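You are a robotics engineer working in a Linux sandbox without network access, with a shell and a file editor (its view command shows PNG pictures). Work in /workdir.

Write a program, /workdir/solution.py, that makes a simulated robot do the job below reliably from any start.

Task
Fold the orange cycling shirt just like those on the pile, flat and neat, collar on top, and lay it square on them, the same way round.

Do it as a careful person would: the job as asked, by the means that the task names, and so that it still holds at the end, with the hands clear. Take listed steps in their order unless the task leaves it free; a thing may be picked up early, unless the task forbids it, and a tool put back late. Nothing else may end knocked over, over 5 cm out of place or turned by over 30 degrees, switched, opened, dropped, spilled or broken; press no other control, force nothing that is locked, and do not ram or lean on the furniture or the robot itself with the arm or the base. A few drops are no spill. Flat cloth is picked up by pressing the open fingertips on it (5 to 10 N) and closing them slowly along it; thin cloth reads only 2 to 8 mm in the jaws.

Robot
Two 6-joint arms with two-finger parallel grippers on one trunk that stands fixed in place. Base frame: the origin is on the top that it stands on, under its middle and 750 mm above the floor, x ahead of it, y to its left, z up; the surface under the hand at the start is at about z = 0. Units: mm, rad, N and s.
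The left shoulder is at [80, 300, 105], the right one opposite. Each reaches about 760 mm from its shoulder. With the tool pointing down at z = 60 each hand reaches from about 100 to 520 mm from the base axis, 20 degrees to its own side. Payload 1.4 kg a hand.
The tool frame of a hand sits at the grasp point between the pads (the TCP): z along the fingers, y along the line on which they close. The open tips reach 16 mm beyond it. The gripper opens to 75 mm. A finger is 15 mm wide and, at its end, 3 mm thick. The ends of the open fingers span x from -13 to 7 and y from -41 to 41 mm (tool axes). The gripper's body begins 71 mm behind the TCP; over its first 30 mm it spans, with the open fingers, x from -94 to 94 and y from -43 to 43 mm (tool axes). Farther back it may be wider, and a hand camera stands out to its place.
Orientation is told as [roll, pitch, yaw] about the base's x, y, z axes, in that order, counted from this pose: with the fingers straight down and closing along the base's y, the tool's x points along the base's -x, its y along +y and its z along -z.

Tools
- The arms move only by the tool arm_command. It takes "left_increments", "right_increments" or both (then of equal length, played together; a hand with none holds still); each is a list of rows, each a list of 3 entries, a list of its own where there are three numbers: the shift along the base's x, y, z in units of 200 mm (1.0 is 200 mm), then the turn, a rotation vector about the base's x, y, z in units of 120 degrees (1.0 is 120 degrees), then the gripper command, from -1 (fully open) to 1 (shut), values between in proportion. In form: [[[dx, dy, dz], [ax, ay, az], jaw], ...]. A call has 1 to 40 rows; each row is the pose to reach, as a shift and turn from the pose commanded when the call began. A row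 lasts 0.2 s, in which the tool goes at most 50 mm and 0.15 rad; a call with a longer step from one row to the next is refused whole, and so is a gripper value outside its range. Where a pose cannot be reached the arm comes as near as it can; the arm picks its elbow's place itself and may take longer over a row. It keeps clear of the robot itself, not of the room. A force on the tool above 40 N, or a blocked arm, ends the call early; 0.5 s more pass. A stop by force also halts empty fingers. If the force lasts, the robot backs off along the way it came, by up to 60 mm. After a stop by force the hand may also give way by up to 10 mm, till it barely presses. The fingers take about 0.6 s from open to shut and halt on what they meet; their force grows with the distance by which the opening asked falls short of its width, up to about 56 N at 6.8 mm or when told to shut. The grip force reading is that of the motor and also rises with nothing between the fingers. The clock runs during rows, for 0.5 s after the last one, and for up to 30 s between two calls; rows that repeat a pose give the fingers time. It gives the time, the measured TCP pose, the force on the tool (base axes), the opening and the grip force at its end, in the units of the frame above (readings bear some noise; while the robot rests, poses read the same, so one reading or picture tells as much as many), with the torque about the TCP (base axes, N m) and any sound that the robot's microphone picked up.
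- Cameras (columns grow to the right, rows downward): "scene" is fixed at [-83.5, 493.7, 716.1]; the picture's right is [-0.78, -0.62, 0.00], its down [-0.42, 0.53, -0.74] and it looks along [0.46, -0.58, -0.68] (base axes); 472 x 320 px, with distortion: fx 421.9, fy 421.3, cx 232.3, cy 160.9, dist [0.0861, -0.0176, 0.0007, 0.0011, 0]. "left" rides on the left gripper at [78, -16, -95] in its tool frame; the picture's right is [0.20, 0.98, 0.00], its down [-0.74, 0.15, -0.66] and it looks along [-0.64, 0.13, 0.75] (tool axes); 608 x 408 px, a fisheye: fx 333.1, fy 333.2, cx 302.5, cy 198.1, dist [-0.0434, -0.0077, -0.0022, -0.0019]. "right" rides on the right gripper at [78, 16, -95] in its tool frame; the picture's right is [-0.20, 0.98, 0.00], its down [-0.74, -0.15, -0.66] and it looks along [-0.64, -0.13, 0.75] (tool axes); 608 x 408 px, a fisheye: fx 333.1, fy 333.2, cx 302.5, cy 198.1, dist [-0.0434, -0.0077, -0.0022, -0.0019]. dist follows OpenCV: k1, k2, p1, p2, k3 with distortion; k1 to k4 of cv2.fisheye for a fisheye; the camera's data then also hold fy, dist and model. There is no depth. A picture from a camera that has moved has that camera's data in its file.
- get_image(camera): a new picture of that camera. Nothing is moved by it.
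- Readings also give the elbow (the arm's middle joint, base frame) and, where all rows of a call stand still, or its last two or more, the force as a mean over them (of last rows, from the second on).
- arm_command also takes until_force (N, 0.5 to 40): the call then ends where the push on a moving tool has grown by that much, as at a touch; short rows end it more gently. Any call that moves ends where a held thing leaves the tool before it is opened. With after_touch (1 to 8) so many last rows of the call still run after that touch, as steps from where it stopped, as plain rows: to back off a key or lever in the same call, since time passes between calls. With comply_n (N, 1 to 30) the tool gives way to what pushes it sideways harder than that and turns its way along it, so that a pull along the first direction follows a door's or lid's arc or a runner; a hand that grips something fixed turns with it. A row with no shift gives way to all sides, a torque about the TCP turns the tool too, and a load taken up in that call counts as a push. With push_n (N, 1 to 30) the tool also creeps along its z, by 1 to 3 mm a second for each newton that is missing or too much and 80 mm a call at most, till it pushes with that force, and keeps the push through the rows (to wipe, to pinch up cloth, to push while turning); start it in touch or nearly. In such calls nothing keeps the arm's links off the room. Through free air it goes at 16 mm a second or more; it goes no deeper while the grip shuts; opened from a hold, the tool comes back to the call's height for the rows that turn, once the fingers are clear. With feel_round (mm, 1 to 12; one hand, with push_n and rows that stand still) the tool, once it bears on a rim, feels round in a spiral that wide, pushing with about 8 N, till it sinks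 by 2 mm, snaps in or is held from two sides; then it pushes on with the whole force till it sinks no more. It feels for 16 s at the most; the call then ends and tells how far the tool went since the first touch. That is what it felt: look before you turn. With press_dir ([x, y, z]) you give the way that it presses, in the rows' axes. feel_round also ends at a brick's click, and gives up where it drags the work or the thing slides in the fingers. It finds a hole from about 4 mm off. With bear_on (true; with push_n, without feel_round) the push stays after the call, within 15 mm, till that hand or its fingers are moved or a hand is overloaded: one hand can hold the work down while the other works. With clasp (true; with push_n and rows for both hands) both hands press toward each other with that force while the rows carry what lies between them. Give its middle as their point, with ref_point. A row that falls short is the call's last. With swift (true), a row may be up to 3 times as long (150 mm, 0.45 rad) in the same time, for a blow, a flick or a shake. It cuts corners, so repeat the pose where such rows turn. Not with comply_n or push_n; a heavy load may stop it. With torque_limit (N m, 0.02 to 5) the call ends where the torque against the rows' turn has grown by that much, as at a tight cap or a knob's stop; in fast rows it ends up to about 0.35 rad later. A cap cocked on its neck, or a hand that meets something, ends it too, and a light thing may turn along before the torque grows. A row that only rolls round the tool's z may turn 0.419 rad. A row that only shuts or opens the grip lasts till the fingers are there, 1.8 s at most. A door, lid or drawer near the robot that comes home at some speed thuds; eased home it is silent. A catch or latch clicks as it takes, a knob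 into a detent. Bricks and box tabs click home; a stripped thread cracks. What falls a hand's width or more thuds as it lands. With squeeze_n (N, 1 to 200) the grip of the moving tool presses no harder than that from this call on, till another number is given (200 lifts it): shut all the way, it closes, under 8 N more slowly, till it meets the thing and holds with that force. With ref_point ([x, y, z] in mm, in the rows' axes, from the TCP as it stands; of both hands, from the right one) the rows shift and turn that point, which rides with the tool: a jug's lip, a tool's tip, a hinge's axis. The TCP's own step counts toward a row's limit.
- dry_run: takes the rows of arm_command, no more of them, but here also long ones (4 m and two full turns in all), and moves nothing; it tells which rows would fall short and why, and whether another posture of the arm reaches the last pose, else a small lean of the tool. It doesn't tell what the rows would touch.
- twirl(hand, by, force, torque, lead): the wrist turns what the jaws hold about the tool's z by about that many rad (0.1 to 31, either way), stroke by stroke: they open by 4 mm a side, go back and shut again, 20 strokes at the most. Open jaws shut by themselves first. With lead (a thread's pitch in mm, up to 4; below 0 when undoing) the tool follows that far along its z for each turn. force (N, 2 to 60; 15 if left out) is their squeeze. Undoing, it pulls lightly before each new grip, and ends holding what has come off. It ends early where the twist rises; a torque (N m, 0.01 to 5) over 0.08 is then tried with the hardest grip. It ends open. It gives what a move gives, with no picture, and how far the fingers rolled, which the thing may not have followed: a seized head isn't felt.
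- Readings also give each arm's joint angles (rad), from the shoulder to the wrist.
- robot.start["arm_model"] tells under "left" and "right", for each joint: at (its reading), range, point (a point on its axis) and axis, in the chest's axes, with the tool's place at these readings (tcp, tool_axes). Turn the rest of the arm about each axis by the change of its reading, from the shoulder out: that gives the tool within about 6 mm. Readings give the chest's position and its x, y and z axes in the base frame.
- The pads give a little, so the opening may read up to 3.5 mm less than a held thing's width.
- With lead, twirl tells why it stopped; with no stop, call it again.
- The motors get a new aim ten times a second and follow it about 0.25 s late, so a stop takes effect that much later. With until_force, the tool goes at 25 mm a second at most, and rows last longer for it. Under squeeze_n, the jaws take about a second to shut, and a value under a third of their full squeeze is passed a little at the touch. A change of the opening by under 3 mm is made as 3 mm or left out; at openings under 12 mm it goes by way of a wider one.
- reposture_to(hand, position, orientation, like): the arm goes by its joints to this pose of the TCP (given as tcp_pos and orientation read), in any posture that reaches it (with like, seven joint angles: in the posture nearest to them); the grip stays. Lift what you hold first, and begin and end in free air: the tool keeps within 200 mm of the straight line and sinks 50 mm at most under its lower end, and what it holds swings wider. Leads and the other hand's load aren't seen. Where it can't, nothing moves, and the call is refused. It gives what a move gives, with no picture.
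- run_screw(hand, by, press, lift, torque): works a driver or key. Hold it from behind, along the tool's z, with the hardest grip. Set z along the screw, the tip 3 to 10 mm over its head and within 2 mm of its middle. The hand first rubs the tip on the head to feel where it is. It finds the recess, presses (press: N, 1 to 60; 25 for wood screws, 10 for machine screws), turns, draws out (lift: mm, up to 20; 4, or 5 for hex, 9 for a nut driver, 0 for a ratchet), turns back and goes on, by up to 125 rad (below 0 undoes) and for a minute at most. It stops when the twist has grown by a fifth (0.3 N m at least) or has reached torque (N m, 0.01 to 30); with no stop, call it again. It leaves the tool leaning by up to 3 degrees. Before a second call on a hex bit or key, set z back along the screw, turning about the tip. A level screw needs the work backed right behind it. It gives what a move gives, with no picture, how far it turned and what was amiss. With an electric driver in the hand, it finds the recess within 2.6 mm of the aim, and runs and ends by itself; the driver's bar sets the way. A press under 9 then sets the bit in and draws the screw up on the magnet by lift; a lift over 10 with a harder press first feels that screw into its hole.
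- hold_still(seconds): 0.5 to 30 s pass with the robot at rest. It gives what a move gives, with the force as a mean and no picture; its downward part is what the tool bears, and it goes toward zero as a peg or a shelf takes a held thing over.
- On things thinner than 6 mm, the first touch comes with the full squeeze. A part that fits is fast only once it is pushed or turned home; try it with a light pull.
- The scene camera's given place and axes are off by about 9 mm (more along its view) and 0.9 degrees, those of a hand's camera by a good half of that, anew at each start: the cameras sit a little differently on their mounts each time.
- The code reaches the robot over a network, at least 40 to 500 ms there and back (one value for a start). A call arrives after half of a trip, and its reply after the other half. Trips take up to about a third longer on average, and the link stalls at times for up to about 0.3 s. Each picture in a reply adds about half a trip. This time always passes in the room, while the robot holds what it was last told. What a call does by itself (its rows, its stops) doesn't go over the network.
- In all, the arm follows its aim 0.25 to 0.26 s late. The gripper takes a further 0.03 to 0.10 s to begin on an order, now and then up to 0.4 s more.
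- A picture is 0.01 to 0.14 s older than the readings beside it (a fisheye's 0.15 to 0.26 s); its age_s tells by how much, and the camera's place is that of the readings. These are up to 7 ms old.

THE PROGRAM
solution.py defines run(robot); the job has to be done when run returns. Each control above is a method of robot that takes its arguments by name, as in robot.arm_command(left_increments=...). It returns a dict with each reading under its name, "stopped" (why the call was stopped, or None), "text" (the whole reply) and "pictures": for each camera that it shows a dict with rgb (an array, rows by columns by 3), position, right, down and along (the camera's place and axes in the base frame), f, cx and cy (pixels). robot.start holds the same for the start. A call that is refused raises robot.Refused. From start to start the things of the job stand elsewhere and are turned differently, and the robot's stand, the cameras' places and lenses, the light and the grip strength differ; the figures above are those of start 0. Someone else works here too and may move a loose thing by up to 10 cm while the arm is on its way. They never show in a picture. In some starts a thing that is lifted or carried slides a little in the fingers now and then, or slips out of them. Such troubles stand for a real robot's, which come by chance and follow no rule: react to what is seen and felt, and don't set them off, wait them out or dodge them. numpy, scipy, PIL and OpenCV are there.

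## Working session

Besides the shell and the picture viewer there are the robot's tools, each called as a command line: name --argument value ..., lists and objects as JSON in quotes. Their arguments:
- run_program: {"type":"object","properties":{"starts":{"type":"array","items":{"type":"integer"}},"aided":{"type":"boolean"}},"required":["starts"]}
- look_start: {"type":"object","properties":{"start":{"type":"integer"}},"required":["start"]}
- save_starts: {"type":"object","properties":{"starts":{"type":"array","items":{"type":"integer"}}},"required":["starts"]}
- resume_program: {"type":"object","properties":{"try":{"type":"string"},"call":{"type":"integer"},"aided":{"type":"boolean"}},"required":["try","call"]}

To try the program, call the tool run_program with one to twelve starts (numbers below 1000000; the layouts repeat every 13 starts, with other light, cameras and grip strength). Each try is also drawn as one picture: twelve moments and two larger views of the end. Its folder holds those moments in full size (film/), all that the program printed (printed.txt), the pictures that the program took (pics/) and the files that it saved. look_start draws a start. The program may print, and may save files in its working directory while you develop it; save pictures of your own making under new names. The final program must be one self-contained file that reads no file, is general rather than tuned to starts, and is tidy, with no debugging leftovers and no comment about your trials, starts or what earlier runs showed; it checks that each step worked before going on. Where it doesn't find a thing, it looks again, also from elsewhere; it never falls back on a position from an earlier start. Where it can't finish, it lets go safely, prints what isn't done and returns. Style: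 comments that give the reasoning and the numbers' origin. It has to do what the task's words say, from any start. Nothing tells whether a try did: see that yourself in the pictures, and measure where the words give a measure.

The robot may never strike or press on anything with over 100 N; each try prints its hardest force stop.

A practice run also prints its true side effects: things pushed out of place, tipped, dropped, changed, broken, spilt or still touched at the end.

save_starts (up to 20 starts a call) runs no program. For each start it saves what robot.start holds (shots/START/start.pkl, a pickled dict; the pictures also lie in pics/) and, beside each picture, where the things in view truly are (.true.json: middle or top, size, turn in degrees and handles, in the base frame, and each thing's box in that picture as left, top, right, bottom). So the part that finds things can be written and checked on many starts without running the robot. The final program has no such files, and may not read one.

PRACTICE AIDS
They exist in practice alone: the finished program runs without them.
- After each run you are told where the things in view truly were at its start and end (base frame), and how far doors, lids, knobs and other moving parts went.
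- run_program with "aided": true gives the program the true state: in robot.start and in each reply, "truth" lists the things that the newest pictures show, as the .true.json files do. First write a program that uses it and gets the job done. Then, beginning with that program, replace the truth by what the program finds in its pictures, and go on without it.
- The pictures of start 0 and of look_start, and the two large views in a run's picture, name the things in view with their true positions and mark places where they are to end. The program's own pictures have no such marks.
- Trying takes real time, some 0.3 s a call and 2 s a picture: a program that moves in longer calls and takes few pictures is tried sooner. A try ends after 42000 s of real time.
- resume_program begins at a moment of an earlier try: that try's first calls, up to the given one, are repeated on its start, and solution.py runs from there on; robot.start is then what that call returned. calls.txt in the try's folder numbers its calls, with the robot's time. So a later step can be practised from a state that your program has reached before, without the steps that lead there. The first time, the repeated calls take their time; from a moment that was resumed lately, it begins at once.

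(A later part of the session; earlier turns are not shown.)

```bash
cd /workdir && cat src/a_base.py src/b_see.py
```

```text
"""Folds the orange T-shirt like those on the pile and lays it square on them.

The shirt lies front down. Each sleeve is swung over its back together with that side, the hem is laid
on the shoulders, and the packet is turned round on the table. Both hands then lift it by its fold and
draw it over the pile's near edge, so that it comes to lie front and collar up. A pile that the two
hands cannot reach together is pushed nearer for this and put back afterwards.

All places come from the hands' cameras. Units: mm, rad and N, in the base frame unless said otherwise.
"""
import functools
import itertools

import cv2
import numpy as np
from scipy.ndimage import map_coordinates
from scipy.optimize import least_squares
from scipy.spatial import cKDTree
from scipy.spatial.transform import Rotation

HANDS = ("left", "right")
DOWN = np.diag([-1.0, 1.0, -1.0])   # tool axes at orientation [0, 0, 0]
TIP = np.array([-3.0, 0.0, 16.0])   # middle of the fingertips in the tool frame, from the gripper's data
FULL_OPENING = 75.0
HELD_BACK = "the robot held the arm back"


class Trouble(Exception):
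    """A step has failed in a way that the program cannot mend."""


# ---------------------------------------------------------------- geometry

def unit(v):
    v = np.asarray(v, float)
    return v / (np.linalg.norm(v) + 1e-12)


def limit(v, most):
    return v * min(1.0, most / (np.linalg.norm(v) + 1e-12))


def turn(vector):
    return Rotation.from_rotvec(vector).as_matrix()


def turn_vector(matrix):
    return Rotation.from_matrix(matrix).as_rotvec()


def bearing(v):
    return np.arctan2(v[1], v[0])


def toward(angle):
    return np.array([np.cos(angle), np.sin(angle)])


def wrap(angle):
    return (angle + np.pi) % (2 * np.pi) - np.pi


def at(xy, z):
    return np.array([xy[0], xy[1], z], float)


def normal(v):
    return np.array([-v[1], v[0]])


def mirror(point, a, b):
    """The point's image in the line through a and b."""
    d = unit(np.subtract(b, a))
    return 2 * (a + d * ((np.asarray(point) - a) @ d)) - point


class Frame:
    """A garment's own axes on the table: u from collar to hem, v to the left of that."""

    def __init__(self, origin, angle):
        self.origin, self.angle = np.array(origin, float), float(angle)
        self.axes = np.array([toward(angle), toward(angle + np.pi / 2)])

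    def world(self, uv):
        return self.origin + np.asarray(uv, float) @ self.axes

    def local(self, xy):
        return (np.asarray(xy, float) - self.origin) @ self.axes.T

    def moved(self, uv, by=0.0):
        return Frame(self.world(uv), self.angle + by)

    def seen(self, other):
        """The shift and turn that lead from this frame to the other."""
        return self.local(other.origin), wrap(other.angle - self.angle)

    def between(self, other, share, turned):
        return Frame(self.origin + (other.origin - self.origin) * share, self.angle + turned)


def edge_distance(points, polygon):
    """Distance of each point from an anticlockwise polygon, positive outside."""
    side = np.roll(polygon, -1, 0) - polygon
    d = points[:, None] - polygon
    t = np.clip((d * side).sum(-1) / (side * side).sum(-1), 0, 1)
    r = d - t[..., None] * side
    i = (r * r).sum(-1).argmin(1)
    r, side = r[np.arange(len(points)), i], side[i]
    return np.hypot(*r.T) * np.sign(r[:, 0] * side[:, 1] - r[:, 1] * side[:, 0])


def box(length, width):
    return np.array([(-1, -1), (1, -1), (1, 1), (-1, 1)]) * [length / 2, width / 2]


def along_line(corners, step):
    """Evenly spaced points on a line through the given corners."""
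    corners = np.asarray(corners, float)
    s = np.r_[0, np.cumsum(np.linalg.norm(np.diff(corners, axis=0), axis=1))]
    t = np.linspace(0, s[-1], max(2, int(s[-1] / step)))
    return np.c_[np.interp(t, s, corners[:, 0]), np.interp(t, s, corners[:, 1])]


def ring(middle, radius):
    return middle + radius * toward(np.arange(0, 2 * np.pi, 0.5)).T


# ---------------------------------------------------------------- the arms
#
# The arms have six joints and meet each other easily, so all moves are planned as postures. A "step"
# is a dict with a posture for each moving arm, "ways" is one with a list of postures for each.

def aim_at(xy, z, heading, lean=(0, 0)):
    """A goal for the fingertips: their place, the bearing along which they close and the way they point."""
    return at(xy, z), heading, unit(at(lean, -1))


class Arm:
    """One arm: its kinematics and the errors of its readings.

    Postures (q) are true joint angles, that is readings plus `offsets`; only `move` turns them
    into commands."""

    JOINTS = [0, 1, 3, 4, 5, 6]     # the third entry of the readings is no joint
    STIFFNESS = np.array([80, 80, 80, 10, 10, 10.0])    # N m for each rad that a joint trails its aim
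    # Spheres that wrap the base, upper arm, forearm, wrist and hand to within 15 mm of how the robot's
    # collision guard has them. The hand's, and the corners of the gripper's body, are in tool axes.
    RADII = np.array([57, 55, 55, 55, 55, 45, 45, 32, 46, 33, 33, 14, 11, 11, 9, 8, 15, 5])
    HAND = np.array([(-75, 0, -108), (-42, 52, -102), (-42, -52, -102), (88, 24, -112), (42, 15, -110),
                     (-15, 0, -50), TIP])
    BODY = np.array([(x, y, -85.0) for x in (-90, -30, 30) for y in (-40, 40)])

    def __init__(self, robot, hand):
        self.robot, self.hand, self.reading = robot, hand, robot.start
        self.other = self.pile = None
        self.side = 1 if hand == "left" else -1     # the arms are mirror images
        model = robot.start["arm_model"][hand]
        chest = np.array(robot.start["chest position"], float)
        self.q0 = np.array(model["at"])[self.JOINTS]
        self.points = np.array(model["point"])[self.JOINTS] + chest
        self.axes = np.array([unit(a) for a in np.array(model["axis"])[self.JOINTS]])
        self.cross = np.array([np.cross(np.eye(3), a) for a in self.axes])
        self.tcp0 = np.array(model["tcp"]) + chest
        self.tool0 = Rotation.from_matrix(np.array(model["tool_axes"]).T).as_matrix()
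        self.base = self.points[0, :2]
        ranges = np.array(model["range"])[self.JOINTS]
        self.low, self.high = ranges[:, 0] + 0.08, ranges[:, 1] - 0.08
        self.low[2] = 0.75          # a nearly straight arm follows its aim badly
        if hand == "right":
            self.low[0] = -0.36     # bicycles stand close on this side, and a handlebar may overhang the table
        self.offsets = np.zeros(6)
        self.mount = np.zeros(6)    # the camera's turn and shift on its mount, in tool axes
        self.rest = np.array([max(-0.5, self.low[0] + 0.15), -0.1, 1.5, 1.3, np.pi / 2, 0.0])
        self.resting_spheres = self.spheres(*self.chain(self.rest))
        self.aim, self.opening = self.read_pose(), FULL_OPENING
        picture = robot.start["pictures"][hand]
        place, tool = self.aim
        self.lens = {k: v for k, v in picture.items() if k != "rgb"}
        self.camera = tool.T @ (picture["position"] - place)
        self.camera_axes = np.array([picture["right"], picture["down"], picture["along"]]) @ tool

    def read(self, what):
        return np.array(self.reading[f"{self.hand}_{what}"], float)

    def read_pose(self):
        return self.read("tcp_pos"), Rotation.from_euler("xyz", self.read("orientation")).as_matrix() @ DOWN

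    def posture(self):
        return self.read("joint angles")[self.JOINTS] + self.offsets

    def reach(self, xy):
        return np.linalg.norm(np.asarray(xy) - self.base, axis=-1)

    def chain(self, q):
        """TCP, tool axes, and a point and the axis of each joint."""
        R, t, points, axes = np.eye(3), np.zeros(3), [], []
        for point, axis, K, d in zip(self.points, self.axes, self.cross, q - self.q0):
            points.append(R @ point + t)
            axes.append(R @ axis)
            step = np.eye(3) + np.sin(d) * K + (1 - np.cos(d)) * K @ K
            t, R = t + R @ (point - step @ point), R @ step
        return R @ self.tcp0 + t, R @ self.tool0, np.array(points), np.array(axes)

    def tip(self, q=None):
        """The fingertips' place and the tool axes, in posture q or else as the arm stands."""
        place, tool = self.chain(self.posture() if q is None else q)[:2]
        return place + tool @ TIP, tool

    def lowest(self, q=None):
        """The height of the fingertips' lower corner: they are 20 mm wide."""
        tip, tool = self.tip(q)
        return tip[2] - 10 * abs(tool[2, 0])

    def spheres(self, place, tool, points, axes):
        shoulder, elbow, forearm, wrist = points[1:5]
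        ahead, outward = unit(forearm - elbow), self.side * axes[4]
        crank = elbow + 89 * np.cross(ahead, axes[2])
        return np.vstack([at(self.base, 40), np.linspace(shoulder, elbow, 4),
                          crank, (crank + forearm) / 2 - 35 * ahead, forearm - 70 * ahead,
                          (2 * forearm + wrist) / 3, wrist + 31 * outward, wrist - 38 * outward,
                          place + self.HAND * [1, -self.side, 1] @ tool.T])

    def guarded(self, q):
        """The spheres where the collision guard, which goes by the readings, has them."""
        return self.spheres(*self.chain(q - self.offsets))

    def misfit(self, q, goal, level):
        """How badly a posture meets a goal, in mm or their worth, and the middles of the arm's spheres.

        The place counts most; the fingers point as asked where reach and room allow. `level` keeps
        both tips equally high, or as unequally as the goal has them, as a pinch needs."""
        place, tool, points, axes = self.chain(q)
        elbow, spheres = points[2], self.spheres(place, tool, points, axes)
        body = place + np.vstack([self.BODY, self.camera]) @ tool.T
        # The hand and the wrist stay well over what the fingertips touch, and over the pile.
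        parts = np.vstack([body, spheres[5:11] - np.outer(self.RADII[5:11], [0, 0, 1])])
        floor = min(goal[0][2], 60) + 48
        if self.pile:
            over_pile = np.clip((70 - self.pile.distance(parts[:, :2])) / 35, 0, 1)
            floor = np.maximum(floor, (self.pile.height + 30) * over_pile)
        # The guard's clearances from the arm's base, the mast's wide foot and its pole, plus 10 mm.
        crowding = [*(112 - self.reach(body[:, :2])),
                    *(76 - np.hypot(np.hypot(*body[:, :2].T), np.maximum(body[:, 2] - 105, 0))),
                    (30 + self.RADII - np.hypot(*spheres[:, :2].T)).max(), (floor - parts[:, 2]).max()]
        # The elbow stays over the table, clear of the room behind it.
        crowding += [0.5 * max(0, abs(elbow[1]) - 260) - 30 - elbow[0]]
        slope = np.clip(goal[2][:2] @ toward(goal[1]), -0.2, 0.2)
        return np.r_[3 * (place + tool @ TIP - goal[0]), 40 * wrap(bearing(tool[:, 1]) - goal[1]),
                     (40 if level else 20) * (tool[:, 2] - goal[2]), (150 if level else 0) * (tool[2, 1] - slope),
                     np.maximum(crowding, 0)], spheres

    def guess(self, goal):
        """The first posture, swung toward the goal and rolled to its heading."""
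        azimuth = bearing(goal[0][:2] - self.base)
        return np.r_[-self.side * azimuth, self.q0[1:5], -self.side * wrap(azimuth + np.pi / 2 - goal[1])]

    def pressed(self, q, newtons):
        """The aim that makes the soft joints press the fingertips straight down from posture q."""
        _, _, points, axes = self.chain(q)
        torques = np.cross(axes, self.tip(q)[0] - points)[:, 2] * -newtons / 1000
        return q + torques / self.STIFFNESS

    def aimed_posture(self):
        """The posture that was last commanded, from which the next call's rows count."""
        q = self.posture() - self.offsets
        for _ in range(6):
            place, tool, points, axes = self.chain(q)
            J = np.vstack([np.cross(axes, place - points).T, 200 * axes.T])
            error = np.r_[self.aim[0] - place, 200 * turn_vector(self.aim[1] @ tool.T)]
            q = q + np.linalg.solve(J.T @ J + 10 * np.eye(6), J.T @ error)
        return q + self.offsets

    def row_count(self, a, b, length, swing):
        """How many rows lead from posture a to b, each of `length` mm and `swing` rad at most."""
        poses = [self.chain(q)[:2] for q in np.linspace(a, b, 9)]
        eighths = [max(np.linalg.norm(p[0] - o[0]) / length, np.linalg.norm(turn_vector(p[1] @ o[1].T)) / swing)
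                   for o, p in zip(poses, poses[1:])]
        return int(np.ceil(8 * max(eighths)))

    def clearance(self, way):
        """The least gap to the other arm, as that stands now, on a way through these postures."""
        other = self.other.guarded(self.other.posture())
        return min(gaps(self.guarded(q), other).min()
                   for a, b in zip(way, way[1:]) for q in np.linspace(a, b, 13)[1:])

    def free_way(self, goal):
        """Straight, or else round the other arm by the best of some detours, outward or upward."""
        now = self.posture()
        ways = [[now, goal]]
        if self.clearance(ways[0]) < 30:
            for q in (now, goal):
                swung = np.r_[max(q[0] - 0.35, min(q[0], -0.2)), q[1:]]
                moved = [shifted({self: q}, [x, self.side * y, z])[self]
                         for x, y, z in ((0, 70, 30), (60, 50, 30), (0, 40, 90), (0, 170, 30))]
                ways += [[now, via, goal] for via in [swung] + moved]
        return max(ways, key=lambda way: min(self.clearance(way), 30))[1:]

    def travel(self, goal, opening=None):
        """A quick move through free air. Such rows cut corners, so the last posture is repeated."""
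        for _ in range(3):
            stopped = move({self: self.free_way(goal) + [goal]}, 125, opening, swift=True)
            if stopped != HELD_BACK:
                break
            # Halfway to its rest the arm is clear of its joints' ends and of the other arm.
            move({self: [(self.posture() + self.rest) / 2]}, 45)
        if stopped:
            raise Trouble(f"the {self.hand} arm was stopped on its way ({stopped})")

    def park(self):
        """Drawn up and swung outward, out of the other arm's way and view."""
        if np.abs(self.posture() - self.rest).max() > 0.2:
            self.travel(self.rest)

    def view_posture(self, points, side):
        """The high posture whose camera sees the points best. The wrist is rolled far over, to this
        `side` or (if 0) to either, since only then the camera looks down past the fingers."""
        free, now, best = free_field(self.hand, 14), self.posture(), None
        # Swinging the points about the base tries all angles of the first joint at once.
        swings = np.arange(max(-1.0, self.low[0] + 0.1), 1.6, 0.06)
        c, s = np.cos(swings)[:, None], -self.side * np.sin(swings)[:, None]
        x, y = (points - self.base).T
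        swung = np.stack([c * x + s * y + self.base[0], c * y - s * x + self.base[1], 0 * c * x], -1)
        for (shoulder, elbow), (yaw, roll), way in itertools.product(
< truncated lines 323-435 >
...ings[0], []
    swing = 0.39 if swift else 0.13     # a little under the limits of a row
    for i, wanted in enumerate(openings):
        for then in kept_apart(now, step_of(ways, i)):
            n = max(1, *(arm.row_count(now[arm], then[arm], length, swing) for arm in arms))
            rows += [([now[arm] + (then[arm] - now[arm]) * share for arm in arms], jaws + (wanted - jaws) * share)
                     for share in np.arange(1, n + 1) / n]
            now, jaws = then, wanted
    for first in range(0, len(rows), 40):
        increments, aims = {arm.hand + "_increments": [] for arm in arms}, {}
        for postures, jaws in rows[first:first + 40]:
            for arm, q in zip(arms, postures):
                place, tool = aims[arm] = arm.chain(q - arm.offsets)[:2]
                increments[arm.hand + "_increments"].append([
                    ((place - arm.aim[0]) / 200).tolist(),
                    (turn_vector(tool @ arm.aim[1].T) / np.radians(120)).tolist(),
                    float(np.clip(1 - 2 * jaws / FULL_OPENING, -1, 1))])
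        try:
            reading = robot.arm_command(**increments, swift=swift)
        except robot.Refused as refusal:
            return str(refusal)
        stopped = reading["stopped"]
        for arm, (place, tool) in aims.items():
            arm.reading, arm.opening = reading, jaws
            got, got_tool = arm.read_pose()
            note("moved", arm, rows, (place, tool), swift)
            if reading["stopped"]:
                arm.aim = got, got_tool
            elif touching:
                arm.aim = place, tool
            else:
                # Joint friction explains so many mm and rad, and more with cloth in tow. Beyond that
                # the robot has moved its aim, to keep the arm clear of itself.
                play, angle = (np.array([6, 6, 11]), 0.03) if swift else (15, 0.06)
                arm.aim = (got + np.clip(place - got, -play, play),
                           turn(limit(turn_vector(tool @ got_tool.T), angle)) @ got_tool)
                if np.linalg.norm(place - got) > 40:
                    stopped = stopped or HELD_BACK
        if stopped:
            return stopped
    return None


# ---------------------------------------------------------------- seeing

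def project(lens, rays):
    """Pixels of directions in a fisheye camera's own axes."""
    k = lens["dist"]
    r = np.hypot(rays[..., 0], rays[..., 1]) + 1e-9
    t = np.minimum(np.arctan2(r, rays[..., 2]), 1.45)
    scale = t * (1 + t**2 * (k[0] + t**2 * (k[1] + t**2 * (k[2] + t**2 * k[3])))) / r
    return np.stack([lens["cx"] + lens["f"] * rays[..., 0] * scale,
                     lens["cy"] + lens["fy"] * rays[..., 1] * scale], -1)


def unproject(lens, pixels):
    K = np.array([[lens["f"], 0, lens["cx"]], [0, lens["fy"], lens["cy"]], [0, 0, 1.0]])
    flat = cv2.fisheye.undistortPoints(pixels.reshape(-1, 1, 2).astype(float), K, np.array(lens["dist"], float))
    return np.c_[flat[:, 0], np.ones(len(pixels))]


def pick(image, pixels):
    """The image's values at these pixels, or at its rim for those beyond it."""
    column, row = np.moveaxis(pixels.round().astype(int), -1, 0)
    return image[row.clip(0, image.shape[0] - 1), column.clip(0, image.shape[1] - 1)]


@functools.lru_cache(None)
def free_field(hand, margin):
    """Where a hand camera's picture shows neither its rim nor the shut fingers. These ride with the
    camera, so their outline is fixed; the left hand's is the mirror image of the right one's."""
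    free = np.zeros((408, 608), np.uint8)
    cv2.circle(free, (302, 198), 330, 1, -1)
    fingers = np.array([(303, 148), (321, 148), (345, 205), (424, 300), (424, 315), (466, 315), (480, 408),
                        (165, 408), (170, 345), (218, 335), (222, 290), (285, 205)])
    cv2.fillPoly(free, [fingers if hand == "right" else fingers * [-1, 1] + [605, 0]], 0)
    return cv2.erode(free, np.ones((2 * margin + 1,) * 2), borderValue=0) > 0


def colours(rgb):
    """Hue in degrees, saturation and value from 0 to 1, after taking out the camera's colour cast
    (judged by the bright, pale pixels, which are mostly table)."""
    image = cv2.GaussianBlur(rgb.astype(np.float32), (0, 0), 0.8)
    pale = (image.min(2) > 0.75 * image.max(2)) & (image.min(2) > 120)
    if pale.sum() > 2000:
        white = np.median(image[pale], axis=0)
        image *= white.mean() / white
    return np.moveaxis(cv2.cvtColor(image / 255, cv2.COLOR_RGB2HSV), -1, 0)


def is_orange(rgb):
    """The hues reach from the red of its shaded folds to short of yellow."""
    hue, saturation, value = colours(rgb)
    return ((hue < 33) | (hue > 352)) & (saturation > 0.36) & (value > 0.25)


def blobs(mask):
    """Outlines, in pixels, of the mask's sizeable patches, the largest first."""
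    mask = cv2.morphologyEx(mask.astype(np.uint8), cv2.MORPH_OPEN, np.ones((3, 3)))
    found = cv2.findContours(mask, cv2.RETR_EXTERNAL, cv2.CHAIN_APPROX_NONE)[0]
    return [c[:, 0].astype(float) for c in sorted(found, key=cv2.contourArea, reverse=True)
            if cv2.contourArea(c) > 1500]


class View:
    """A hand camera's picture, with the means to lay it on a level plane."""

    def __init__(self, picture, arm):
        self.rgb, self.lens, self.arm = picture["rgb"], picture, arm
        self.read_place = np.array(picture["position"], float)
        self.read_axes = np.array([picture["right"], picture["down"], picture["along"]], float)
        _, tool, points, axes = arm.chain(arm.posture() - arm.offsets)
        # How the camera turns and shifts with the six joint offsets and the six of its mount.
        self.sway = np.block([[axes.T, tool, np.zeros((3, 3))],
                              [np.cross(axes, self.read_place - points).T, np.zeros((3, 3)), tool]])
        self.shut = arm.opening < 5

    def pose(self, error=None):
        """The camera's place and axes, set right by this turn and shift or else by the arm's calibration."""
        if error is None:
            error = self.sway @ np.r_[self.arm.offsets, self.arm.mount]
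        return self.read_place + error[3:], self.read_axes @ turn(error[:3]).T

    def on_plane(self, rays, z, error=None):
        place, axes = self.pose(error)
        d = rays @ axes
        return place[:2] + d[:, :2] * ((z - place[2]) / np.minimum(d[:, 2], -0.05))[:, None]

    def pixels(self, xy):
        """Where these places on the table are in the picture."""
        place, axes = self.pose()
        return project(self.lens, (np.insert(xy, 2, 0, axis=-1) - place) @ axes.T)

    def shows(self, xy):
        return pick(free_field(self.arm.hand, 6), self.pixels(xy))

    def edge(self, outline):
        """Rays to an outline, set to a fraction of a pixel, which of them are the thing's own edge
        (and not the picture's or a finger's), and which have the pale table beside them."""
        tangent = np.roll(outline, -3, 0) - np.roll(outline, 3, 0)
        across = tangent[:, ::-1] * [-1, 1] / (np.hypot(*tangent.T)[:, None] + 1e-9)
        probe = outline[:, None] + across[:, None] * np.arange(-4, 4.1, 0.5)[:, None]
        colour = np.stack([map_coordinates(self.rgb[..., i].astype(float), [probe[..., 1], probe[..., 0]],
                                           order=1, mode="nearest") for i in range(3)], -1)
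        # The edge lies where the colour has gone half the way from the inner to the outer one.
        inner, outer = colour[:, :2].mean(1), colour[:, -2:].mean(1)
        change = (outer - inner)[:, None]
        share = ((colour - inner[:, None]) * change).sum(-1) / ((change * change).sum(-1) + 1)
        rays = unproject(self.lens, outline + across * (4.25 - 0.5 * share.clip(0, 1).sum(1))[:, None].clip(-2, 2))
        if self.shut:
            own = pick(free_field(self.arm.hand, 4), outline)
        else:       # open fingers are known by being dark
            own = (outer.max(1) > 110) & (np.abs(outline - [303.5, 203.5]) < [298, 198]).all(1)
        near = np.linalg.norm(self.on_plane(rays, 0) - [300, 0], axis=1) < 800
        return rays, own, own & near & (outer.min(1) > 90) & (outer.min(1) > 0.7 * outer.max(1))

    def orange_edges(self):
        return [self.edge(outline) for outline in blobs(is_orange(self.rgb))[:6]]

    def shirt_edge(self):
        """`edge` for the orange patch that borders most on the table: wood in the room is orange too."""
        return max((e for e in self.orange_edges() if e[2].sum() > 60), key=lambda e: e[2].sum(), default=None)

    def flat_outline(self):
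        """Points on the flat shirt's edge."""
        edge = self.shirt_edge()
        return np.zeros((0, 2)) if edge is None else self.on_plane(edge[0][edge[1]], Shirt.THICKNESS)

    def edges_near(self, xy, radius, z):
        """Points near xy where orange cloth borders on the table; the fingers may part it into patches."""
        rays = np.vstack([np.zeros((0, 3))] + [rays[table] for rays, _, table in self.orange_edges()])
        points = self.on_plane(rays, z)
        return points[np.linalg.norm(points - xy, axis=1) < radius]


class Shirt:
    """A T-shirt's cut in its own frame, from the middle of the collar's back edge.

    The numbers are half the outline of this kind of shirt: collar, shoulder, cuff, armpit and hem
    corner. `stretch` fits them to the one on the table."""

    CUT = np.array([(0, 0), (-2, 23), (-8, 42), (-17, 53), (-5, 66), (28, 147), (62, 210), (94, 260),
                    (187, 203), (170, 165), (433, 165)], float)
    THICKNESS = 2.5

    def __init__(self, stretch=(1, 1)):
        self.half = self.CUT * stretch
        self.outline = np.vstack([self.half[::-1], self.half[1:] * [1, -1]])
        self.top, self.length, self.cuff = self.half[3, 0], self.half[-1, 0], self.half[7:9]


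def find_flat_shirt(points):
    """The frame that lays the cut best on these edge points, and their median misfit."""
    points = points[::max(1, len(points) // 120)]
    outline, middle, fits = Shirt().outline, (points.min(0) + points.max(0)) / 2, []
    for angle in np.arange(0, 2 * np.pi, np.pi / 8):
        fit = least_squares(lambda x: edge_distance(Frame(x[:2], x[2]).local(points), outline),
                            np.r_[middle - 200 * toward(angle), angle], loss="soft_l1", f_scale=8,
                            x_scale=[1, 1, 0.005], max_nfev=25)
        fits.append((fit.cost, Frame(fit.x[:2], wrap(fit.x[2])), np.median(np.abs(fit.fun))))
    return min(fits, key=lambda f: f[0])[1:]


def calibrate(views, frame):
    """Fits the shirt's place and size and both arms' errors so that all views of the flat shirt agree.

    Sets the arms' offsets and mounts; returns the shirt's frame, its cut and the worst view's misfit."""
    seen = [(view, view.shirt_edge()) for view in views]
    seen = [(view, edge[0][edge[2]][::4]) for view, edge in seen if edge is not None]
    # Expected sizes of the unknowns: the shirt's five, twelve for each arm (the joints' add up to the
    # stated 2 to 6 degrees at the hand) and six for each view, for the joints' play.
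    arm_spread = np.r_[np.radians([1, 1, 1.5, 1.5, 1.5, 2.5, 0.4, 0.4, 0.4]), 3, 3, 3]
    view_spread = np.r_[np.radians([0.3] * 3), 1.5, 1.5, 1.5]
    spread = np.r_[100, 100, 0.3, 0.01, 0.01, arm_spread, arm_spread, np.tile(view_spread, len(seen))]
    x = np.zeros(len(spread))

    def misfit(view, rays, y):
        points = frame.moved(y[:2], y[2]).local(view.on_plane(rays, Shirt.THICKNESS, y[5:]))
        return edge_distance(points, Shirt(1 + y[3:5]).outline)

    # Gauss-Newton steps that trust the edges ever more, down to about a pixel on the table.
    nudges = np.diag(np.r_[0.1, 0.1, [2e-4] * 6, 0.1, 0.1, 0.1])
    for noise in (12, 8, 6, 5, 4, 3, 3, 2, 2, 1.5, 1.5, 1.5):
        curvature, pull, errors = np.diag(spread**-2), x / spread**2, []
        for i, (view, rays) in enumerate(seen):
            mix = np.zeros((11, len(x)))
            mix[:5, :5] = np.eye(5)
            first = 5 + 12 * HANDS.index(view.arm.hand)
            mix[5:, first:first + 12] = view.sway
            mix[5:, 29 + 6 * i:35 + 6 * i] = np.eye(6)
            y = mix @ x
            error = misfit(view, rays, y)
            J = np.array([(misfit(view, rays, y + d) - error) / d.sum() for d in nudges]).T @ mix
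            # Points far worse than most of their view count for little.
            errors.append(np.median(np.abs(error)))
            trusted = max(noise, 2.5 * errors[-1])
            weight = 1 / (1 + (error / trusted)**2)**2 / max(noise, 0.3 * trusted)**2
            curvature += J.T @ (J * weight[:, None])
            pull += J.T @ (error * weight)
        x -= np.linalg.solve(curvature, pull)
    for view, _ in seen:
        first = 5 + 12 * HANDS.index(view.arm.hand)
        view.arm.offsets, view.arm.mount = x[first:first + 6], x[first + 6:first + 12]
    return frame.moved(x[:2], x[2]), Shirt(1 + x[3:5]), max(errors)


def follow(frame, marks, outline, view):
    """The frame moved so that those of its marks that the view shows lie on the outline."""
    tree = cKDTree(outline)

    def misfit(x):
        places = frame.moved(x[:2], x[2]).world(marks)
        # A hidden mark counts as a fair miss, so that it neither drags the frame nor is a refuge.
        return np.where(view.shows(places), tree.query(places)[0], 12)

    # Someone may have moved the shirt by up to 100 mm.
    guesses = sorted(itertools.product(range(-100, 101, 20), range(-100, 101, 20), (-0.15, 0, 0.15)),
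                     key=lambda x: np.minimum(misfit(x), 25).sum())
    fit = min((least_squares(misfit, x, loss="cauchy", f_scale=5, x_scale=[1, 1, 0.005], max_nfev=30)
               for x in [(0, 0, 0)] + guesses[:5]), key=lambda fit: fit.cost)
    return frame.moved(fit.x[:2], fit.x[2])


class Table:
    """A map, in cells of 10 mm, of where the views show the pale table or the flat shirt on it."""

    CELLS = np.stack(np.meshgrid(np.arange(0, 800, 10.0), np.arange(-800, 800, 10.0), indexing="ij"), -1)

    def __init__(self, views, pile):
        votes = np.zeros(self.CELLS.shape[:2])
        for view in views:
            eye, (_, saturation, value) = view.pose()[0], colours(view.rgb)
            bare = pick((saturation < 0.25) & (value > 0.45) | is_orange(view.rgb), view.pixels(self.CELLS))
            steep = np.linalg.norm(self.CELLS - eye[:2], axis=-1) < 1.5 * eye[2]
            votes += (view.shut & steep & view.shows(self.CELLS)) * np.where(bare, 1.1, -1)
        # The pile hides the table under and just behind it.
        free = np.pad((votes > 0) | (pile.distance(self.CELLS) < 25), 1).astype(np.uint8)
        free = cv2.morphologyEx(free, cv2.MORPH_CLOSE, np.ones((3, 3)))
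        self.margins = 10 * cv2.distanceTransform(free, cv2.DIST_L2, 3) - 5

    def margin(self, points):
        """How far each point lies from the table's edge or anything fixed on it."""
        return pick(self.margins, ((points - self.CELLS[0, 0]) / 10 + 1)[..., ::-1])
```

```bash
cd /workdir && sed -n 315,440p src/a_base.py
```

```text
        `side` or (if 0) to either, since only then the camera looks down past the fingers."""
        free, now, best = free_field(self.hand, 14), self.posture(), None
        # Swinging the points about the base tries all angles of the first joint at once.
        swings = np.arange(max(-1.0, self.low[0] + 0.1), 1.6, 0.06)
        c, s = np.cos(swings)[:, None], -self.side * np.sin(swings)[:, None]
        x, y = (points - self.base).T
        swung = np.stack([c * x + s * y + self.base[0], c * y - s * x + self.base[1], 0 * c * x], -1)
        for (shoulder, elbow), (yaw, roll), way in itertools.product(
                ((-0.15, 0.95), (0.0, 0.9), (0.25, 0.78), (0.1, 1.1), (0.5, 0.78)),
                ((0.55, 1.3), (0.35, 1.6), (0.3, 1.9), (0.1, 1.95), (-0.1, 1.95)), (side,) if side else (1, -1)):
            q = np.array([0, shoulder, elbow, 1.43, np.pi / 2 - way * yaw, way * roll])
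            place, tool = self.chain(q)[:2]
            eye = place + tool @ self.camera
            seen = pick(free, project(self.lens, (swung - eye) @ tool @ self.camera_axes.T))
            steep = (eye[2] / np.linalg.norm(swung - eye, axis=-1)).min(1)
            score = 4 * seen.mean(1) + steep - 0.015 * abs(q[5] - now[5])
            for hand_part in (eye, place + tool @ [44, 0, -165.0]):
                dx, dy = hand_part[:2] - self.base
                score -= self.base[0] + c[:, 0] * dx - s[:, 0] * dy < 170       # stay well ahead of the mast
            if not best or score.max() > best[0]:
                best = score.max(), np.r_[swings[score.argmax()], q[1:]]
        return np.clip(best[1], self.low + self.offsets, self.high + self.offsets)

    def picture(self):
        return View(self.robot.get_image(camera=self.hand)["pictures"][self.hand], self)

    def look(self, points, side=0):
        self.travel(self.view_posture(np.asarray(points, float), side), opening=0)
        return self.picture()


def gaps(left, right):
    """The gap between each sphere of one arm and each of the other."""
    return np.linalg.norm(left[:, None] - right, axis=-1) - Arm.RADII[:, None] - Arm.RADII


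def solve(goals, near, level, steady=12):
    """The step, for one arm or both, that best meets their goals, and what is left of the misfit."""
    arms = list(goals)
    misread = [arm.guarded(near[arm]) - arm.spheres(*arm.chain(near[arm])) for arm in arms]
    first = np.concatenate([near[arm] for arm in arms])
    low = np.concatenate([arm.low + arm.offsets for arm in arms])
    high = np.concatenate([arm.high + arm.offsets for arm in arms])

    def misfit(x):
        errors, spheres = zip(*(arm.misfit(q, goals[arm], level) for arm, q in zip(arms, x.reshape(-1, 6))))
        guarded = np.add(spheres, misread)
        if len(arms) == 2:
            # The gap covers the spheres' 15 mm and nearly 10 mm that each arm may stray. Staying
            # `steady`, near the last postures, keeps the way from there short.
            gap = np.minimum(gaps(*guarded), gaps(*spheres) + 10)
            errors += (np.maximum((40 if level else 35) - gap, 0).ravel(), steady * (x - first))
        else:
            errors += ([max(32 - gaps(guarded[0], arms[0].other.resting_spheres).min(), 0)],)
        return np.concatenate(errors)

    fit = least_squares(misfit, np.clip(first, low + 1e-3, high - 1e-3), bounds=(low, high),
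                        ftol=1e-4, xtol=1e-4, max_nfev=40)
    return dict(zip(arms, fit.x.reshape(-1, 6))), np.sqrt(2 * fit.cost)


def shifted(step, by, level=False):
    """The step with the fingertips moved by so much (all alike, or a row for each arm) and the hands
    turned no more than they must."""
    goals = {}
    for (arm, q), shift in zip(step.items(), np.broadcast_to(by, (len(step), 3))):
        tip, tool = arm.tip(q)
        goals[arm] = tip + shift, bearing(tool[:, 1]), tool[:, 2]
    return solve(goals, step, level)[0]


def through(*steps):
    return {arm: [step[arm] for step in steps] for arm in steps[0]}


def step_of(ways, i):
    return {arm: way[i] for arm, way in ways.items()}


def plan(goals, level=1, flipping=0):
    """The ways through each arm's goals, the first `level` of them level, with the jaws whichever way
    round suits the whole way best. Also gives the worst misfit, or `flipping` if a flip costs more."""
    best = None
    for flips in itertools.product((0, np.pi), repeat=len(goals)):
        steps, worst = [], flipping * any(flips)
        for i, row in enumerate(zip(*goals.values())):
            wanted = {arm: (tip, heading + flip, pointing)
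                      for arm, flip, (tip, heading, pointing) in zip(goals, flips, row)}
            near = steps[-1] if steps else {arm: solve({arm: goal}, {arm: arm.guess(goal)}, True)[0][arm]
                                            for arm, goal in wanted.items()}
            step, cost = solve(wanted, near, i < level, 12 if steps else 0)
            steps.append(step)
            worst = max(worst, cost * (1.5 if i < level else 1))
            if best and worst > best[1]:
                break
        else:
            best = through(*steps), worst
    return best


def kept_apart(first, last, halvings=3):
    """The steps from the first to the last. Where two wrists would come too near halfway, as when one
    passes round the other, there are steps between at which the hands lean apart."""
    if len(first) == 2 and halvings:
        middle = {arm: (first[arm] + last[arm]) / 2 for arm in first}
        *ends, halfway = (gaps(*(arm.guarded(q) for arm, q in step.items())).min() for step in (first, last, middle))
        if halfway < min(*ends, 33) - 4:
            middle = shifted(middle, [(arm.tip(first[arm])[0] + arm.tip(last[arm])[0]) / 2 - arm.tip(q)[0]
                                      for arm, q in middle.items()])
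            note("apart", float(halfway), halvings)
            return kept_apart(first, middle, halvings - 1) + kept_apart(middle, last, halvings - 1)
    return [last]


def move(ways, length, opening=None, touching=False, swift=False):
    """Leads one arm or both along their ways, in time with each other and in rows of `length` mm at
    most. `opening` may be a list, with one for each step. Returns why the robot stopped, or None."""
    arms = list(ways)
    robot, now = arms[0].robot, {arm: arm.aimed_posture() for arm in arms}
    openings = np.broadcast_to(arms[0].opening if opening is None else opening, len(ways[arms[0]]))
    jaws, rows = arms[0].opening if np.ndim(opening) else openings[0], []
    swing = 0.39 if swift else 0.13     # a little under the limits of a row
    for i, wanted in enumerate(openings):
        for then in kept_apart(now, step_of(ways, i)):
            n = max(1, *(arm.row_count(now[arm], then[arm], length, swing) for arm in arms))
            rows += [([now[arm] + (then[arm] - now[arm]) * share for arm in arms], jaws + (wanted - jaws) * share)
```

```bash
cd /workdir && cat src/c_pile.py && sed -n 1,330p src/d_job.py
```

```text
class Packet:
    """A folded shirt: its frame (from its middle, u from the collar to the fold), its size, and a
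    height: for the pile that of its top, for the orange shirt that of what it lies on."""

    THICKNESS = 21.0    # of a folded shirt; the bulge of its edge lies half as high

    def __init__(self, frame, length, width, height=0.0):
        self.frame, self.length, self.width, self.height = frame, length, width, height

    def distance(self, points, frame=None):
        beyond = np.abs((frame or self.frame).local(points)) - [self.length / 2, self.width / 2]
        return np.linalg.norm(np.maximum(beyond, 0), axis=-1)


def side_lines(local):
    """Slope and offset of the left and right edges of a long patch, from the middle of its length."""
    u0, u1 = local[:, 0].min(), local[:, 0].max()
    middle = local[np.abs(local[:, 0] - (u0 + u1) / 2) < 0.33 * (u1 - u0)]
    centre = (middle[:, 1].min() + middle[:, 1].max()) / 2
    return [np.polyfit(*middle[side * (middle[:, 1] - centre) > 0].T, 1) for side in (1, -1)]


def width_of(local):
    left, right = side_lines(local)
    return left[1] - right[1]


def square_up(points, frame):
    """The frame shifted sideways and turned to run midway between these points' two side edges."""
    for _ in range(2):
        left, right = side_lines(frame.local(points))
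        frame = frame.moved([0, (left[1] + right[1]) / 2], np.arctan((left[0] + right[0]) / 2))
    return frame


def end_at(local, v, way):
    """How far along u an outline reaches at this v, forward (way 1) or backward (-1)."""
    half = local[way * (local[:, 0] - local[:, 0].mean()) >= 0]
    off = np.abs(half[:, 1] - v)
    return way * (way * half[off <= max(7, off.min()), 0]).max()


def fit_packet(points, height=0.0):
    """The packet whose outline these points are, and the depth of the collar's notch, which tells
    that end from the fold. The collar's two points stand 0.27 of the width off the middle."""
    centre, size, degrees = cv2.minAreaRect(points.astype(np.float32))
    frame = square_up(points, Frame(centre, np.radians(degrees + (90 if size[1] > size[0] else 0))))
    u, v = frame.local(points).T
    width = width_of(frame.local(points))

    def notch(way):
        middle, wings = np.abs(v) < 0.08 * width, np.abs(np.abs(v) - 0.27 * width) < 0.1 * width
        if not middle.any() or not wings.any():
            return 0.0
        return np.mean([(way * u[wings & (s * v > 0)]).max(initial=0) for s in (1, -1)]) - (way * u[middle]).max()

    depths = notch(-1), notch(1)
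    frame = frame.moved([(u.min() + u.max()) / 2, 0], 0 if depths[0] > depths[1] else np.pi)
    return Packet(frame, np.ptp(u), width, height), max(depths) - min(depths)


def refit_packet(points, expected):
    """The orange packet by its outline. Where the hem hides the collar's notch, it is taken to lie
    roughly as expected. Its ends leave out a stray corner and the bulge of the fold."""
    packet, notch = fit_packet(points)
    note("notch", float(notch), float(np.degrees(expected.frame.seen(packet.frame)[1])))
    frame = square_up(points, packet.frame if notch > 8 else expected.frame)
    near, far = np.percentile(frame.local(points)[:, 0], [1, 92])
    frame = frame.moved([(near + far) / 2, 0])
    return Packet(frame, far - near, width_of(frame.local(points)), expected.height)


def pile_edges(view):
    """For each coloured patch, other than orange, that stands on the table: rays to the top shirt's
    own edge, going by the patch's chief colour, and the share of that edge which is in sight."""
    hue, saturation, value = colours(view.rgb)
    coloured = (saturation > 0.3) & (value > 0.15) & ~is_orange(view.rgb)
    for outline in blobs(coloured)[:8]:
        if view.edge(outline)[2].mean() < 0.3:
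            continue
        patch = cv2.fillPoly(np.zeros(hue.shape, np.uint8), [outline.astype(np.int32)], 1).astype(bool) & coloured
        chief = np.argmax(np.histogram(hue[patch], 24, (0, 360))[0]) * 15 + 7.5
        for top in blobs(patch & (np.abs(wrap(np.radians(hue - chief))) < 0.7))[:1]:
            rays, own, _ = view.edge(top)
            yield rays[own], own.mean()


def see_pile(view, height):
    """The pile, if it is so high and this view shows the whole edge of a folded shirt with its collar."""
    for rays, whole in pile_edges(view):
        if whole > 0.97 and len(rays) > 50:
            points = view.on_plane(rays, height - Packet.THICKNESS / 2)
            size = cv2.minAreaRect(points.astype(np.float32))[1]
            if min(size) > 120 and max(size) < 330:
                pile, notch = fit_packet(points, height)
                if notch > 6:
                    return pile
    return None


def pile_height(views, piles, shirt):
    """The pile's true height, in whole shirts, from how long it looks at the height taken for it:
    a folded shirt's outline is half as long as the flat one's, less 5 mm for the turn."""
    heights, bulge = [], Packet.THICKNESS / 2
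    for view, pile in zip(views, piles):
        eye = view.pose()[0][2] + bulge
        heights.append(eye - (eye - pile.height) * ((shirt.length - shirt.top) / 2 - 5) / pile.length)
    note("height", np.array(heights))
    return Packet.THICKNESS * max(2, round(np.mean(heights) / Packet.THICKNESS))


# ---------------------------------------------------------------- handling cloth

PINCH_FORCE = 10    # the upper end of the force with which flat cloth is to be picked up
SLIDE_FORCE = 8     # the pads then hold the cloth far better than the table does
ONE_PLY = 1.55      # one ply, doubled by the pinch, reads 1.3 in the jaws; the shirt's two read 2.4 or more
TOO_THICK = 14      # the folded shirt reads 8 at most, so more than this is something else
HALF_SPAN = 62      # two hands that lean 20 degrees apart can pinch twice this from each other


def arc(start, end, headings, height, z_end, shares, bulge=(0, 0)):
    """Goals that turn a flap over, at these shares of the way and at its end. Cloth does not stretch,
    so the height must keep the tips inside the half circle about the crease."""
    return [aim_at(start + (end - start) * f + np.sin(np.pi * f) * np.asarray(bulge),
                   10 + (z_end - 10) * f + (height - (10 + z_end) / 2) * np.sin(np.pi * f)**0.8,
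                   headings[0] + (headings[1] - headings[0]) * f) for f in (*shares, 1.0)]


def flat(shifts):
    """Shifts along the table, in three dimensions."""
    return np.pad(np.atleast_2d(shifts), ((0, 0), (0, 1)))


def amend(ways, i, shifts):
    for arm, q in shifted(step_of(ways, i), flat(shifts)).items():
        ways[arm][i] = q


def pressing(step, newtons):
    return {arm: arm.pressed(q, newtons) for arm, q in step.items()}


def aimed(arms):
    return {arm: arm.aimed_posture() for arm in arms}


def holding(arms, least=0.5, most=np.inf):
    return all(arm.opening < 5 and least < arm.read("finger_gap") < most for arm in arms)


def hover(grips, opening):
    """Brings the open fingertips 55 mm over their grips. Of two hands, the higher one goes first."""
    over = shifted(grips, [0, 0, 55], True)
    high = shifted(over, [0, 0, 55])
    for arm in sorted(grips, key=lambda arm: -arm.tip()[0][2]):
        arm.travel(high[arm], opening=opening)
    if move(through(over), 40, opening):
        raise Trouble("a hand could not get down to the table")
    note("hover", *grips)


def set_down(grips):
    """Lowers the fingertips till they touch. Returns by how much each is higher than planned."""
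    depths = np.array([[0, 0, arm.tip(q)[0][2] - arm.lowest(q) - 4] for arm, q in grips.items()])
    # The table may be 10 mm higher than the readings have it, so the last 21 mm go at a third of the speed.
    high, low = (shifted(grips, depths + [0, 0, z], True) for z in (21, 0))
    move({arm: np.linspace(high[arm], low[arm], 5) for arm in grips}, 16, touching=True)
    return [[0, 0, arm.tip()[0][2] - arm.tip(q)[0][2]] for arm, q in grips.items()]


def pinch(grips, opening):
    """Presses the hovering fingertips on the cloth, closes them slowly and lifts a little. Tells
    whether each hand has more than one ply, and only cloth."""
    touch = shifted(grips, set_down(grips), True)
    # A slight tremor in the force keeps the joints from sticking.
    rows = through(*(pressing(touch, PINCH_FORCE + 0.6 * (-1)**i) for i in range(15)))
    move(rows, 16, [opening, *np.linspace(opening, 0, 13), 0], touching=True)
    note("shut", *grips)
    if not holding(grips, most=TOO_THICK):
        return False
    move(through(shifted(grips, [0, 0, 24], True)), 14, 0)
    note("pinched", *grips)
    return holding(grips, ONE_PLY)


def rise(arms):
    """Up to 120 mm at least, from where a quick move clears the pile; two hands also draw apart."""
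    now = aimed(arms)
    tips = np.array([arm.tip(q)[0] for arm, q in now.items()])
    up = np.outer(np.maximum(45, 120 - tips[:, 2]), [0, 0, 1])
    move(through(shifted(now, up / 2), shifted(now, up + (tips - tips.mean(0)) * [0.25, 0.25, 0])), 35)


def let_go(arms, forward=(0, 0), opening=30, iron=0):
    """Opens while moving on by `forward`, half the opening or more, so that no finger rakes the flap
    back, strokes it flat for another `iron` mm and rises."""
    now, forward = aimed(arms), at(forward, 0)
    clear = forward + iron * unit(forward)
    steps = [shifted(now, by) for by in (forward / 2, forward, clear, clear + [0, 0, 14])]
    move(through(*steps), 15, [opening / 2] + [opening] * 3)
    rise(arms)


def let_down(arms):
    """Lowers what the hands hold, to just over the pile's height, and lets go."""
    now = aimed(arms)
    move(through(shifted(now, [[0, 0, min(0, 75 - arm.tip(q)[0][2])] for arm, q in now.items()])), 25)
    let_go(arms)


def put_back(ways, reached):
    """Goes back the way the hands came, which lays the cloth as it was, and lets go."""
    if any(holding([arm]) for arm in ways):
        steps = [step_of(ways, i) for i in range(reached, 0, -1)]
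        move(through(*steps, shifted(step_of(ways, 0), [0, 0, 12])), 25, 0)
    let_down(ways)


def carry(ways, length, first, last=None, swift=False):
    """Moves held cloth along a part of the ways and says so, or else puts it back: if a hand has lost
    it or the way is barred."""
    lead = next(iter(ways))
    for _ in range(3):
        stopped = move({arm: way[first:last] for arm, way in ways.items()}, length, 0, swift=swift)
        if not stopped and holding(ways):
            return True
        first += int(np.argmin([np.linalg.norm(lead.tip(q)[0] - lead.tip()[0]) for q in ways[lead][first:last]]))
        note("stopped", stopped, first)
        if not holding(ways):
            break
    put_back(ways, first)
    return False


def displacement(arm, expected, z):
    """How far the cloth's edges round a hovering hand lie from the expected ones, as its own camera
    sees them, or None if they are not there at all."""
    seen = arm.picture().edges_near(arm.tip()[0][:2], 120, z)[::3]
    if len(seen) < 12:
        note("inplace", arm.hand, len(seen))
        return None
    tree = cKDTree(expected)
    # The small second term keeps the shift along a straight edge, which cannot be seen, at zero.
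    # Counting from 100 makes the solver's relative nudges 1 mm, about the edge points' spacing.
    fit = least_squares(lambda d: np.r_[tree.query(seen - d + 100)[0], 0.3 * (d - 100)], [100.0, 100.0],
                        loss="cauchy", f_scale=4, diff_step=0.01)
    note("inplace", arm.hand, len(seen), fit.x - 100, float(np.median(fit.fun[:-2])))
    return fit.x - 100 if np.median(fit.fun[:-2]) < 5 and np.linalg.norm(fit.x - 100) < 28 else None


def trailed(arms, collar, outline):
    """Where the strip's collar end has trailed to, as each hand's own camera sees it: a frame for
    each hand, or None. `outline` is that end's edge, in the frame `collar` where it is expected."""
    seen = [collar.local(arm.picture().edges_near(collar.world([-10, 0]), 170, 4))[::3] for arm in arms]
    seen, tree = [points[points[:, 0] < 95] for points in seen], cKDTree(outline)

    def frames(x):
        return [Frame(x[:2] + own, x[2]) for own in x[3:].reshape(2, 2)]

    def misfit(x):
        # The strip swings about its hem, 400 mm away, and the cameras disagree by a few mm only.
        return np.r_[np.concatenate([tree.query(f.local(points))[0] for f, points in zip(frames(x), seen)]),
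                     0.1 * x[0], 0.2 * (x[1] + 400 * x[2]), 0.8 * x[3:]]

    fits = [least_squares(lambda x: misfit(x - 100), 100 + np.r_[u, v, -v / 400, 0, 0, 0, 0], loss="cauchy", f_scale=4,
                          diff_step=[0.01, 0.01, 5e-5] + [0.01] * 4, x_scale=[1, 1, 0.01, 1, 1, 1, 1], max_nfev=30)
            for u in (-15, 15) for v in (-25, 0, 25)]
    fit = min(fits, key=lambda fit: fit.cost)
    note("trailed", [len(points) for points in seen], np.sum(fit.fun[:-6] < 4), fit.x - 100)
    if np.sum(fit.fun[:-6] < 4) <= 25 or np.abs(fit.x[:2] - 100).max() >= 55:
        return None
    return [collar.moved(f.origin, f.angle) for f in frames(fit.x - 100)]


def jaw_turn(arm, places, angles):
    """By how much the jaws must be turned off these bearings to pinch at these places. They have to be
    level, so a far hand can only lean about the line on which they close, and only with its wrist
    outward. It reaches 460 mm upright and, with that line across its reach, 85 mm more."""
    needed = np.arcsin(np.clip((arm.reach(places) - 460) / 85, 0, 1))
    off = arm.side * wrap(angles - bearing((places - arm.base).T))
    return arm.side * np.where(needed > 0, np.clip(needed - off, 0, np.pi / 2), 0)


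# ---------------------------------------------------------------- making room

def placed(shape, origins, angles):
    """The shape's points for each of these origins and angles; a shape for each will do too."""
    c, s = np.cos(angles)[:, None], np.sin(angles)[:, None]
    u, v = np.moveaxis(np.asarray(shape, float), -1, 0)
    return origins[:, None] + np.stack([c * u - s * v, s * u + c * v], -1)


def only(frame):
    return frame.origin[None], np.array([frame.angle])


def walked(frame, kinds, share):
    """Where the strip is after a share of these slides: the u at which it is pressed, the u about
    which it turns, how far it is drawn along and by how much it turns."""
    _, pivot, far, by = kinds.T
    by = share * by
    ahead = share * far * np.sinc(by / 2 / np.pi) * toward(frame.angle + by / 2)
    shifts = np.outer(frame.axes[0], pivot) + ahead - pivot * toward(frame.angle + by)
    return frame.origin + shifts.T, frame.angle + by


def pushed(pile, frame, kinds, share, gap):
    """Where the pile is after a share of these pushes (bearing in its frame, length, curvature), and
    the fingertips `gap` behind it. They slip along its side, so it only goes ahead, like a cart."""
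    way, far, bend = kinds.T
    by = share * far * bend
    origins = frame.origin + (share * far * np.sinc(by / 2 / np.pi) * toward(frame.angle + way + by / 2)).T
    # Friction resists a curve with the force times 6000 mm^2 (between the values for a slab that bears
    # evenly and at its corners) times the curvature; the fingertips stand that far off the middle.
    depth = np.where(np.abs(np.cos(way)) > 0.5, pile.length, pile.width) / 2 + 10 + gap
    tips = placed(np.c_[-depth, -6000 * bend][:, None], origins, frame.angle + way + by)[:, 0]
    return origins, frame.angle + by, tips


def best_move(frame, kinds, outcomes, cost):
    """The first of the one or two moves of these kinds that lead where `cost` is least, their own
    effort included, or None if it is best to stay."""
    plans = [(cost(*only(frame))[0], None)]
    ends, turns, efforts = outcomes(frame)
    for kind, end, angle, effort, left in zip(kinds, ends, turns, efforts, cost(ends, turns)):
        if np.isfinite(effort):
            then_ends, then_turns, then = outcomes(Frame(end, angle))
            plans.append((effort + min(left, 12 + (then + cost(then_ends, then_turns)).min()), kind))
    note("steps", float(plans[0][0]), float(min(p[0] for p in plans)))
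    return min(plans, key=lambda p: p[0])[1]


# ---------------------------------------------------------------- the job

# The sleeves' creases, outward from the pile's edge. The turn of the cloth uses up a few mm at the
# shoulder. The hem flares when the shirt hangs, so it is folded narrower, to stay under the shoulders.
CREASE_AT_SHOULDER, CREASE_AT_HEM = 6, -22
HEM_DEPTH = 17      # the grips lie so far in from the hem: half the opening of 30 and a margin
HEM_SHORT = 25      # the pinched cloth unrolls when let go, so the hands stop so far short of the collar
HEM_IRON = 24       # and stroke on for that length
FOLD_OPENING = 44   # wide enough for one fingertip to stand beyond the fold, so that all layers are taken
FOLD_TAKEN = 33     # the shirt's length that is in and beyond the jaws when they hold the fold
FOOT_SHIFT = -4     # the hanging shirt's foot is 4 mm left of its grips: the reaching left hand droops less


class Job:
    def __init__(self, robot):
        self.robot = robot
        left, right = self.arms = [Arm(robot, hand) for hand in HANDS]
        left.other, right.other = right, left
        self.last = None        # the arm that last worked alone
        self.shirt = self.frame = self.outline = None   # the orange shirt's cut, its frame and its edge as last seen
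        self.packet = self.pile = self.table = None
        self.home = None        # where the pile stood, once it has been pushed
        self.doubted = False

    # ------------------------------------------------------------ choosing arms

    def alone(self, arm):
        arm.other.park()
        self.last = arm
        return arm

    def one_hand(self, choices, level=1, flipping=0):
        """The way of the arm that goes through one of these lists of goals with least strain."""
        plans = [plan({arm: goals}, level, flipping) for arm in self.arms for goals in choices
                 if max(arm.reach(goal[0][:2]) for goal in goals) < 700]
        ways, cost = min(plans, key=lambda p: p[1] - 3 * (self.last in p[0]), default=(None, np.inf))
        if cost > 60:
            raise Trouble("neither hand reaches the place")
        note("plan", ways, cost)
        self.alone(*ways)
        return ways

    def two_hands(self, goals):
        """Both arms' ways through two lists of goals side by side, the left one first."""
        ways, cost = plan(dict(zip(self.arms, goals)))
        note("plan", ways, cost)
        if cost > 75:
            raise Trouble("the two hands do not reach the place together")
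        return ways

    def strain(self, u, origins, angles, far, near=220):
        """By how many mm two hands side by side, at this u in each of these frames, are outside the zone
        where they hardly need to lean: not too far, nor too near their own bases, the other arm's base or
        the mast, and with the right arm not swung outward."""
        grips = np.moveaxis(placed([(u, 70), (u, -70)], origins, angles), 1, 0)
        x, y = (grips[1] - self.arms[1].base).T
        excess = [-y - 0.1 * x]
        for arm, grip in zip(self.arms, grips):
            excess += [arm.reach(grip) - far, near - arm.reach(grip), near - 30 - arm.other.reach(grip),
                       near - 50 - np.hypot(*grip.T)]
        return np.linalg.norm(np.maximum(excess, 0), axis=0)

    def nearest_reach(self, points):
        return np.min([arm.reach(points) for arm in self.arms], axis=0)

    # ------------------------------------------------------------ looking

    def look(self, region, side=0):
        arm = min(self.arms, key=lambda arm: arm.reach(region.mean(0)) - 120 * (arm is self.last))
        return self.alone(arm).look(region, side)

    def other_side(self):
        """The side to which the last hand's wrist is not rolled, for a view from elsewhere."""
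        return -np.sign(self.last.posture()[5])

    def find_shirt(self, hint):
        """A view of the flat shirt and its rough frame, from over the hint or else from elsewhere."""
        for middle in [hint] + [(350, y) for y in (0, -280, 280)]:
            view = self.look(ring(middle, 250))
            points = view.flat_outline()
            if len(points) > 200:
                frame, misfit = find_flat_shirt(points)
                note("found", len(points), float(misfit))
                if misfit < 25:
                    return view, frame
        raise Trouble("the orange shirt was not found")

    def survey(self):
        """Measures the flat shirt, and by it the arms' errors, then the pile and the table."""
        views = [View(self.robot.start["pictures"][arm.hand], arm) for arm in self.arms]
        seen = np.vstack([view.flat_outline() for view in views])
        hint = np.clip(np.median(seen, axis=0), [330, -260], [430, 260]) if len(seen) else (350, 0)
        for _ in range(3):
            view, frame = self.find_shirt(hint)
            views.append(view)
            outline = frame.world(along_line(Shirt().outline, 60))
            # Three views for each arm, with the wrist rolled to either side and as it is in a pinch,
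            # tell the joints' errors apart.
            for arm in (view.arm, view.arm.other):
                self.alone(arm)
                if arm is not view.arm:
                    views.append(arm.look(outline))
                side, middle = self.other_side(), frame.world([200, 0]) - arm.base
                out = np.clip((np.linalg.norm(middle) - 420) / 400, 0, 0.6)
                arm.travel(np.array([-arm.side * bearing(middle), 0.1 + out, 1.5 - out, 1.43, np.pi / 2, 0]))
                views += [arm.picture(), arm.look(outline, side)]
            self.frame, self.shirt, misfit = calibrate(views, frame)
```

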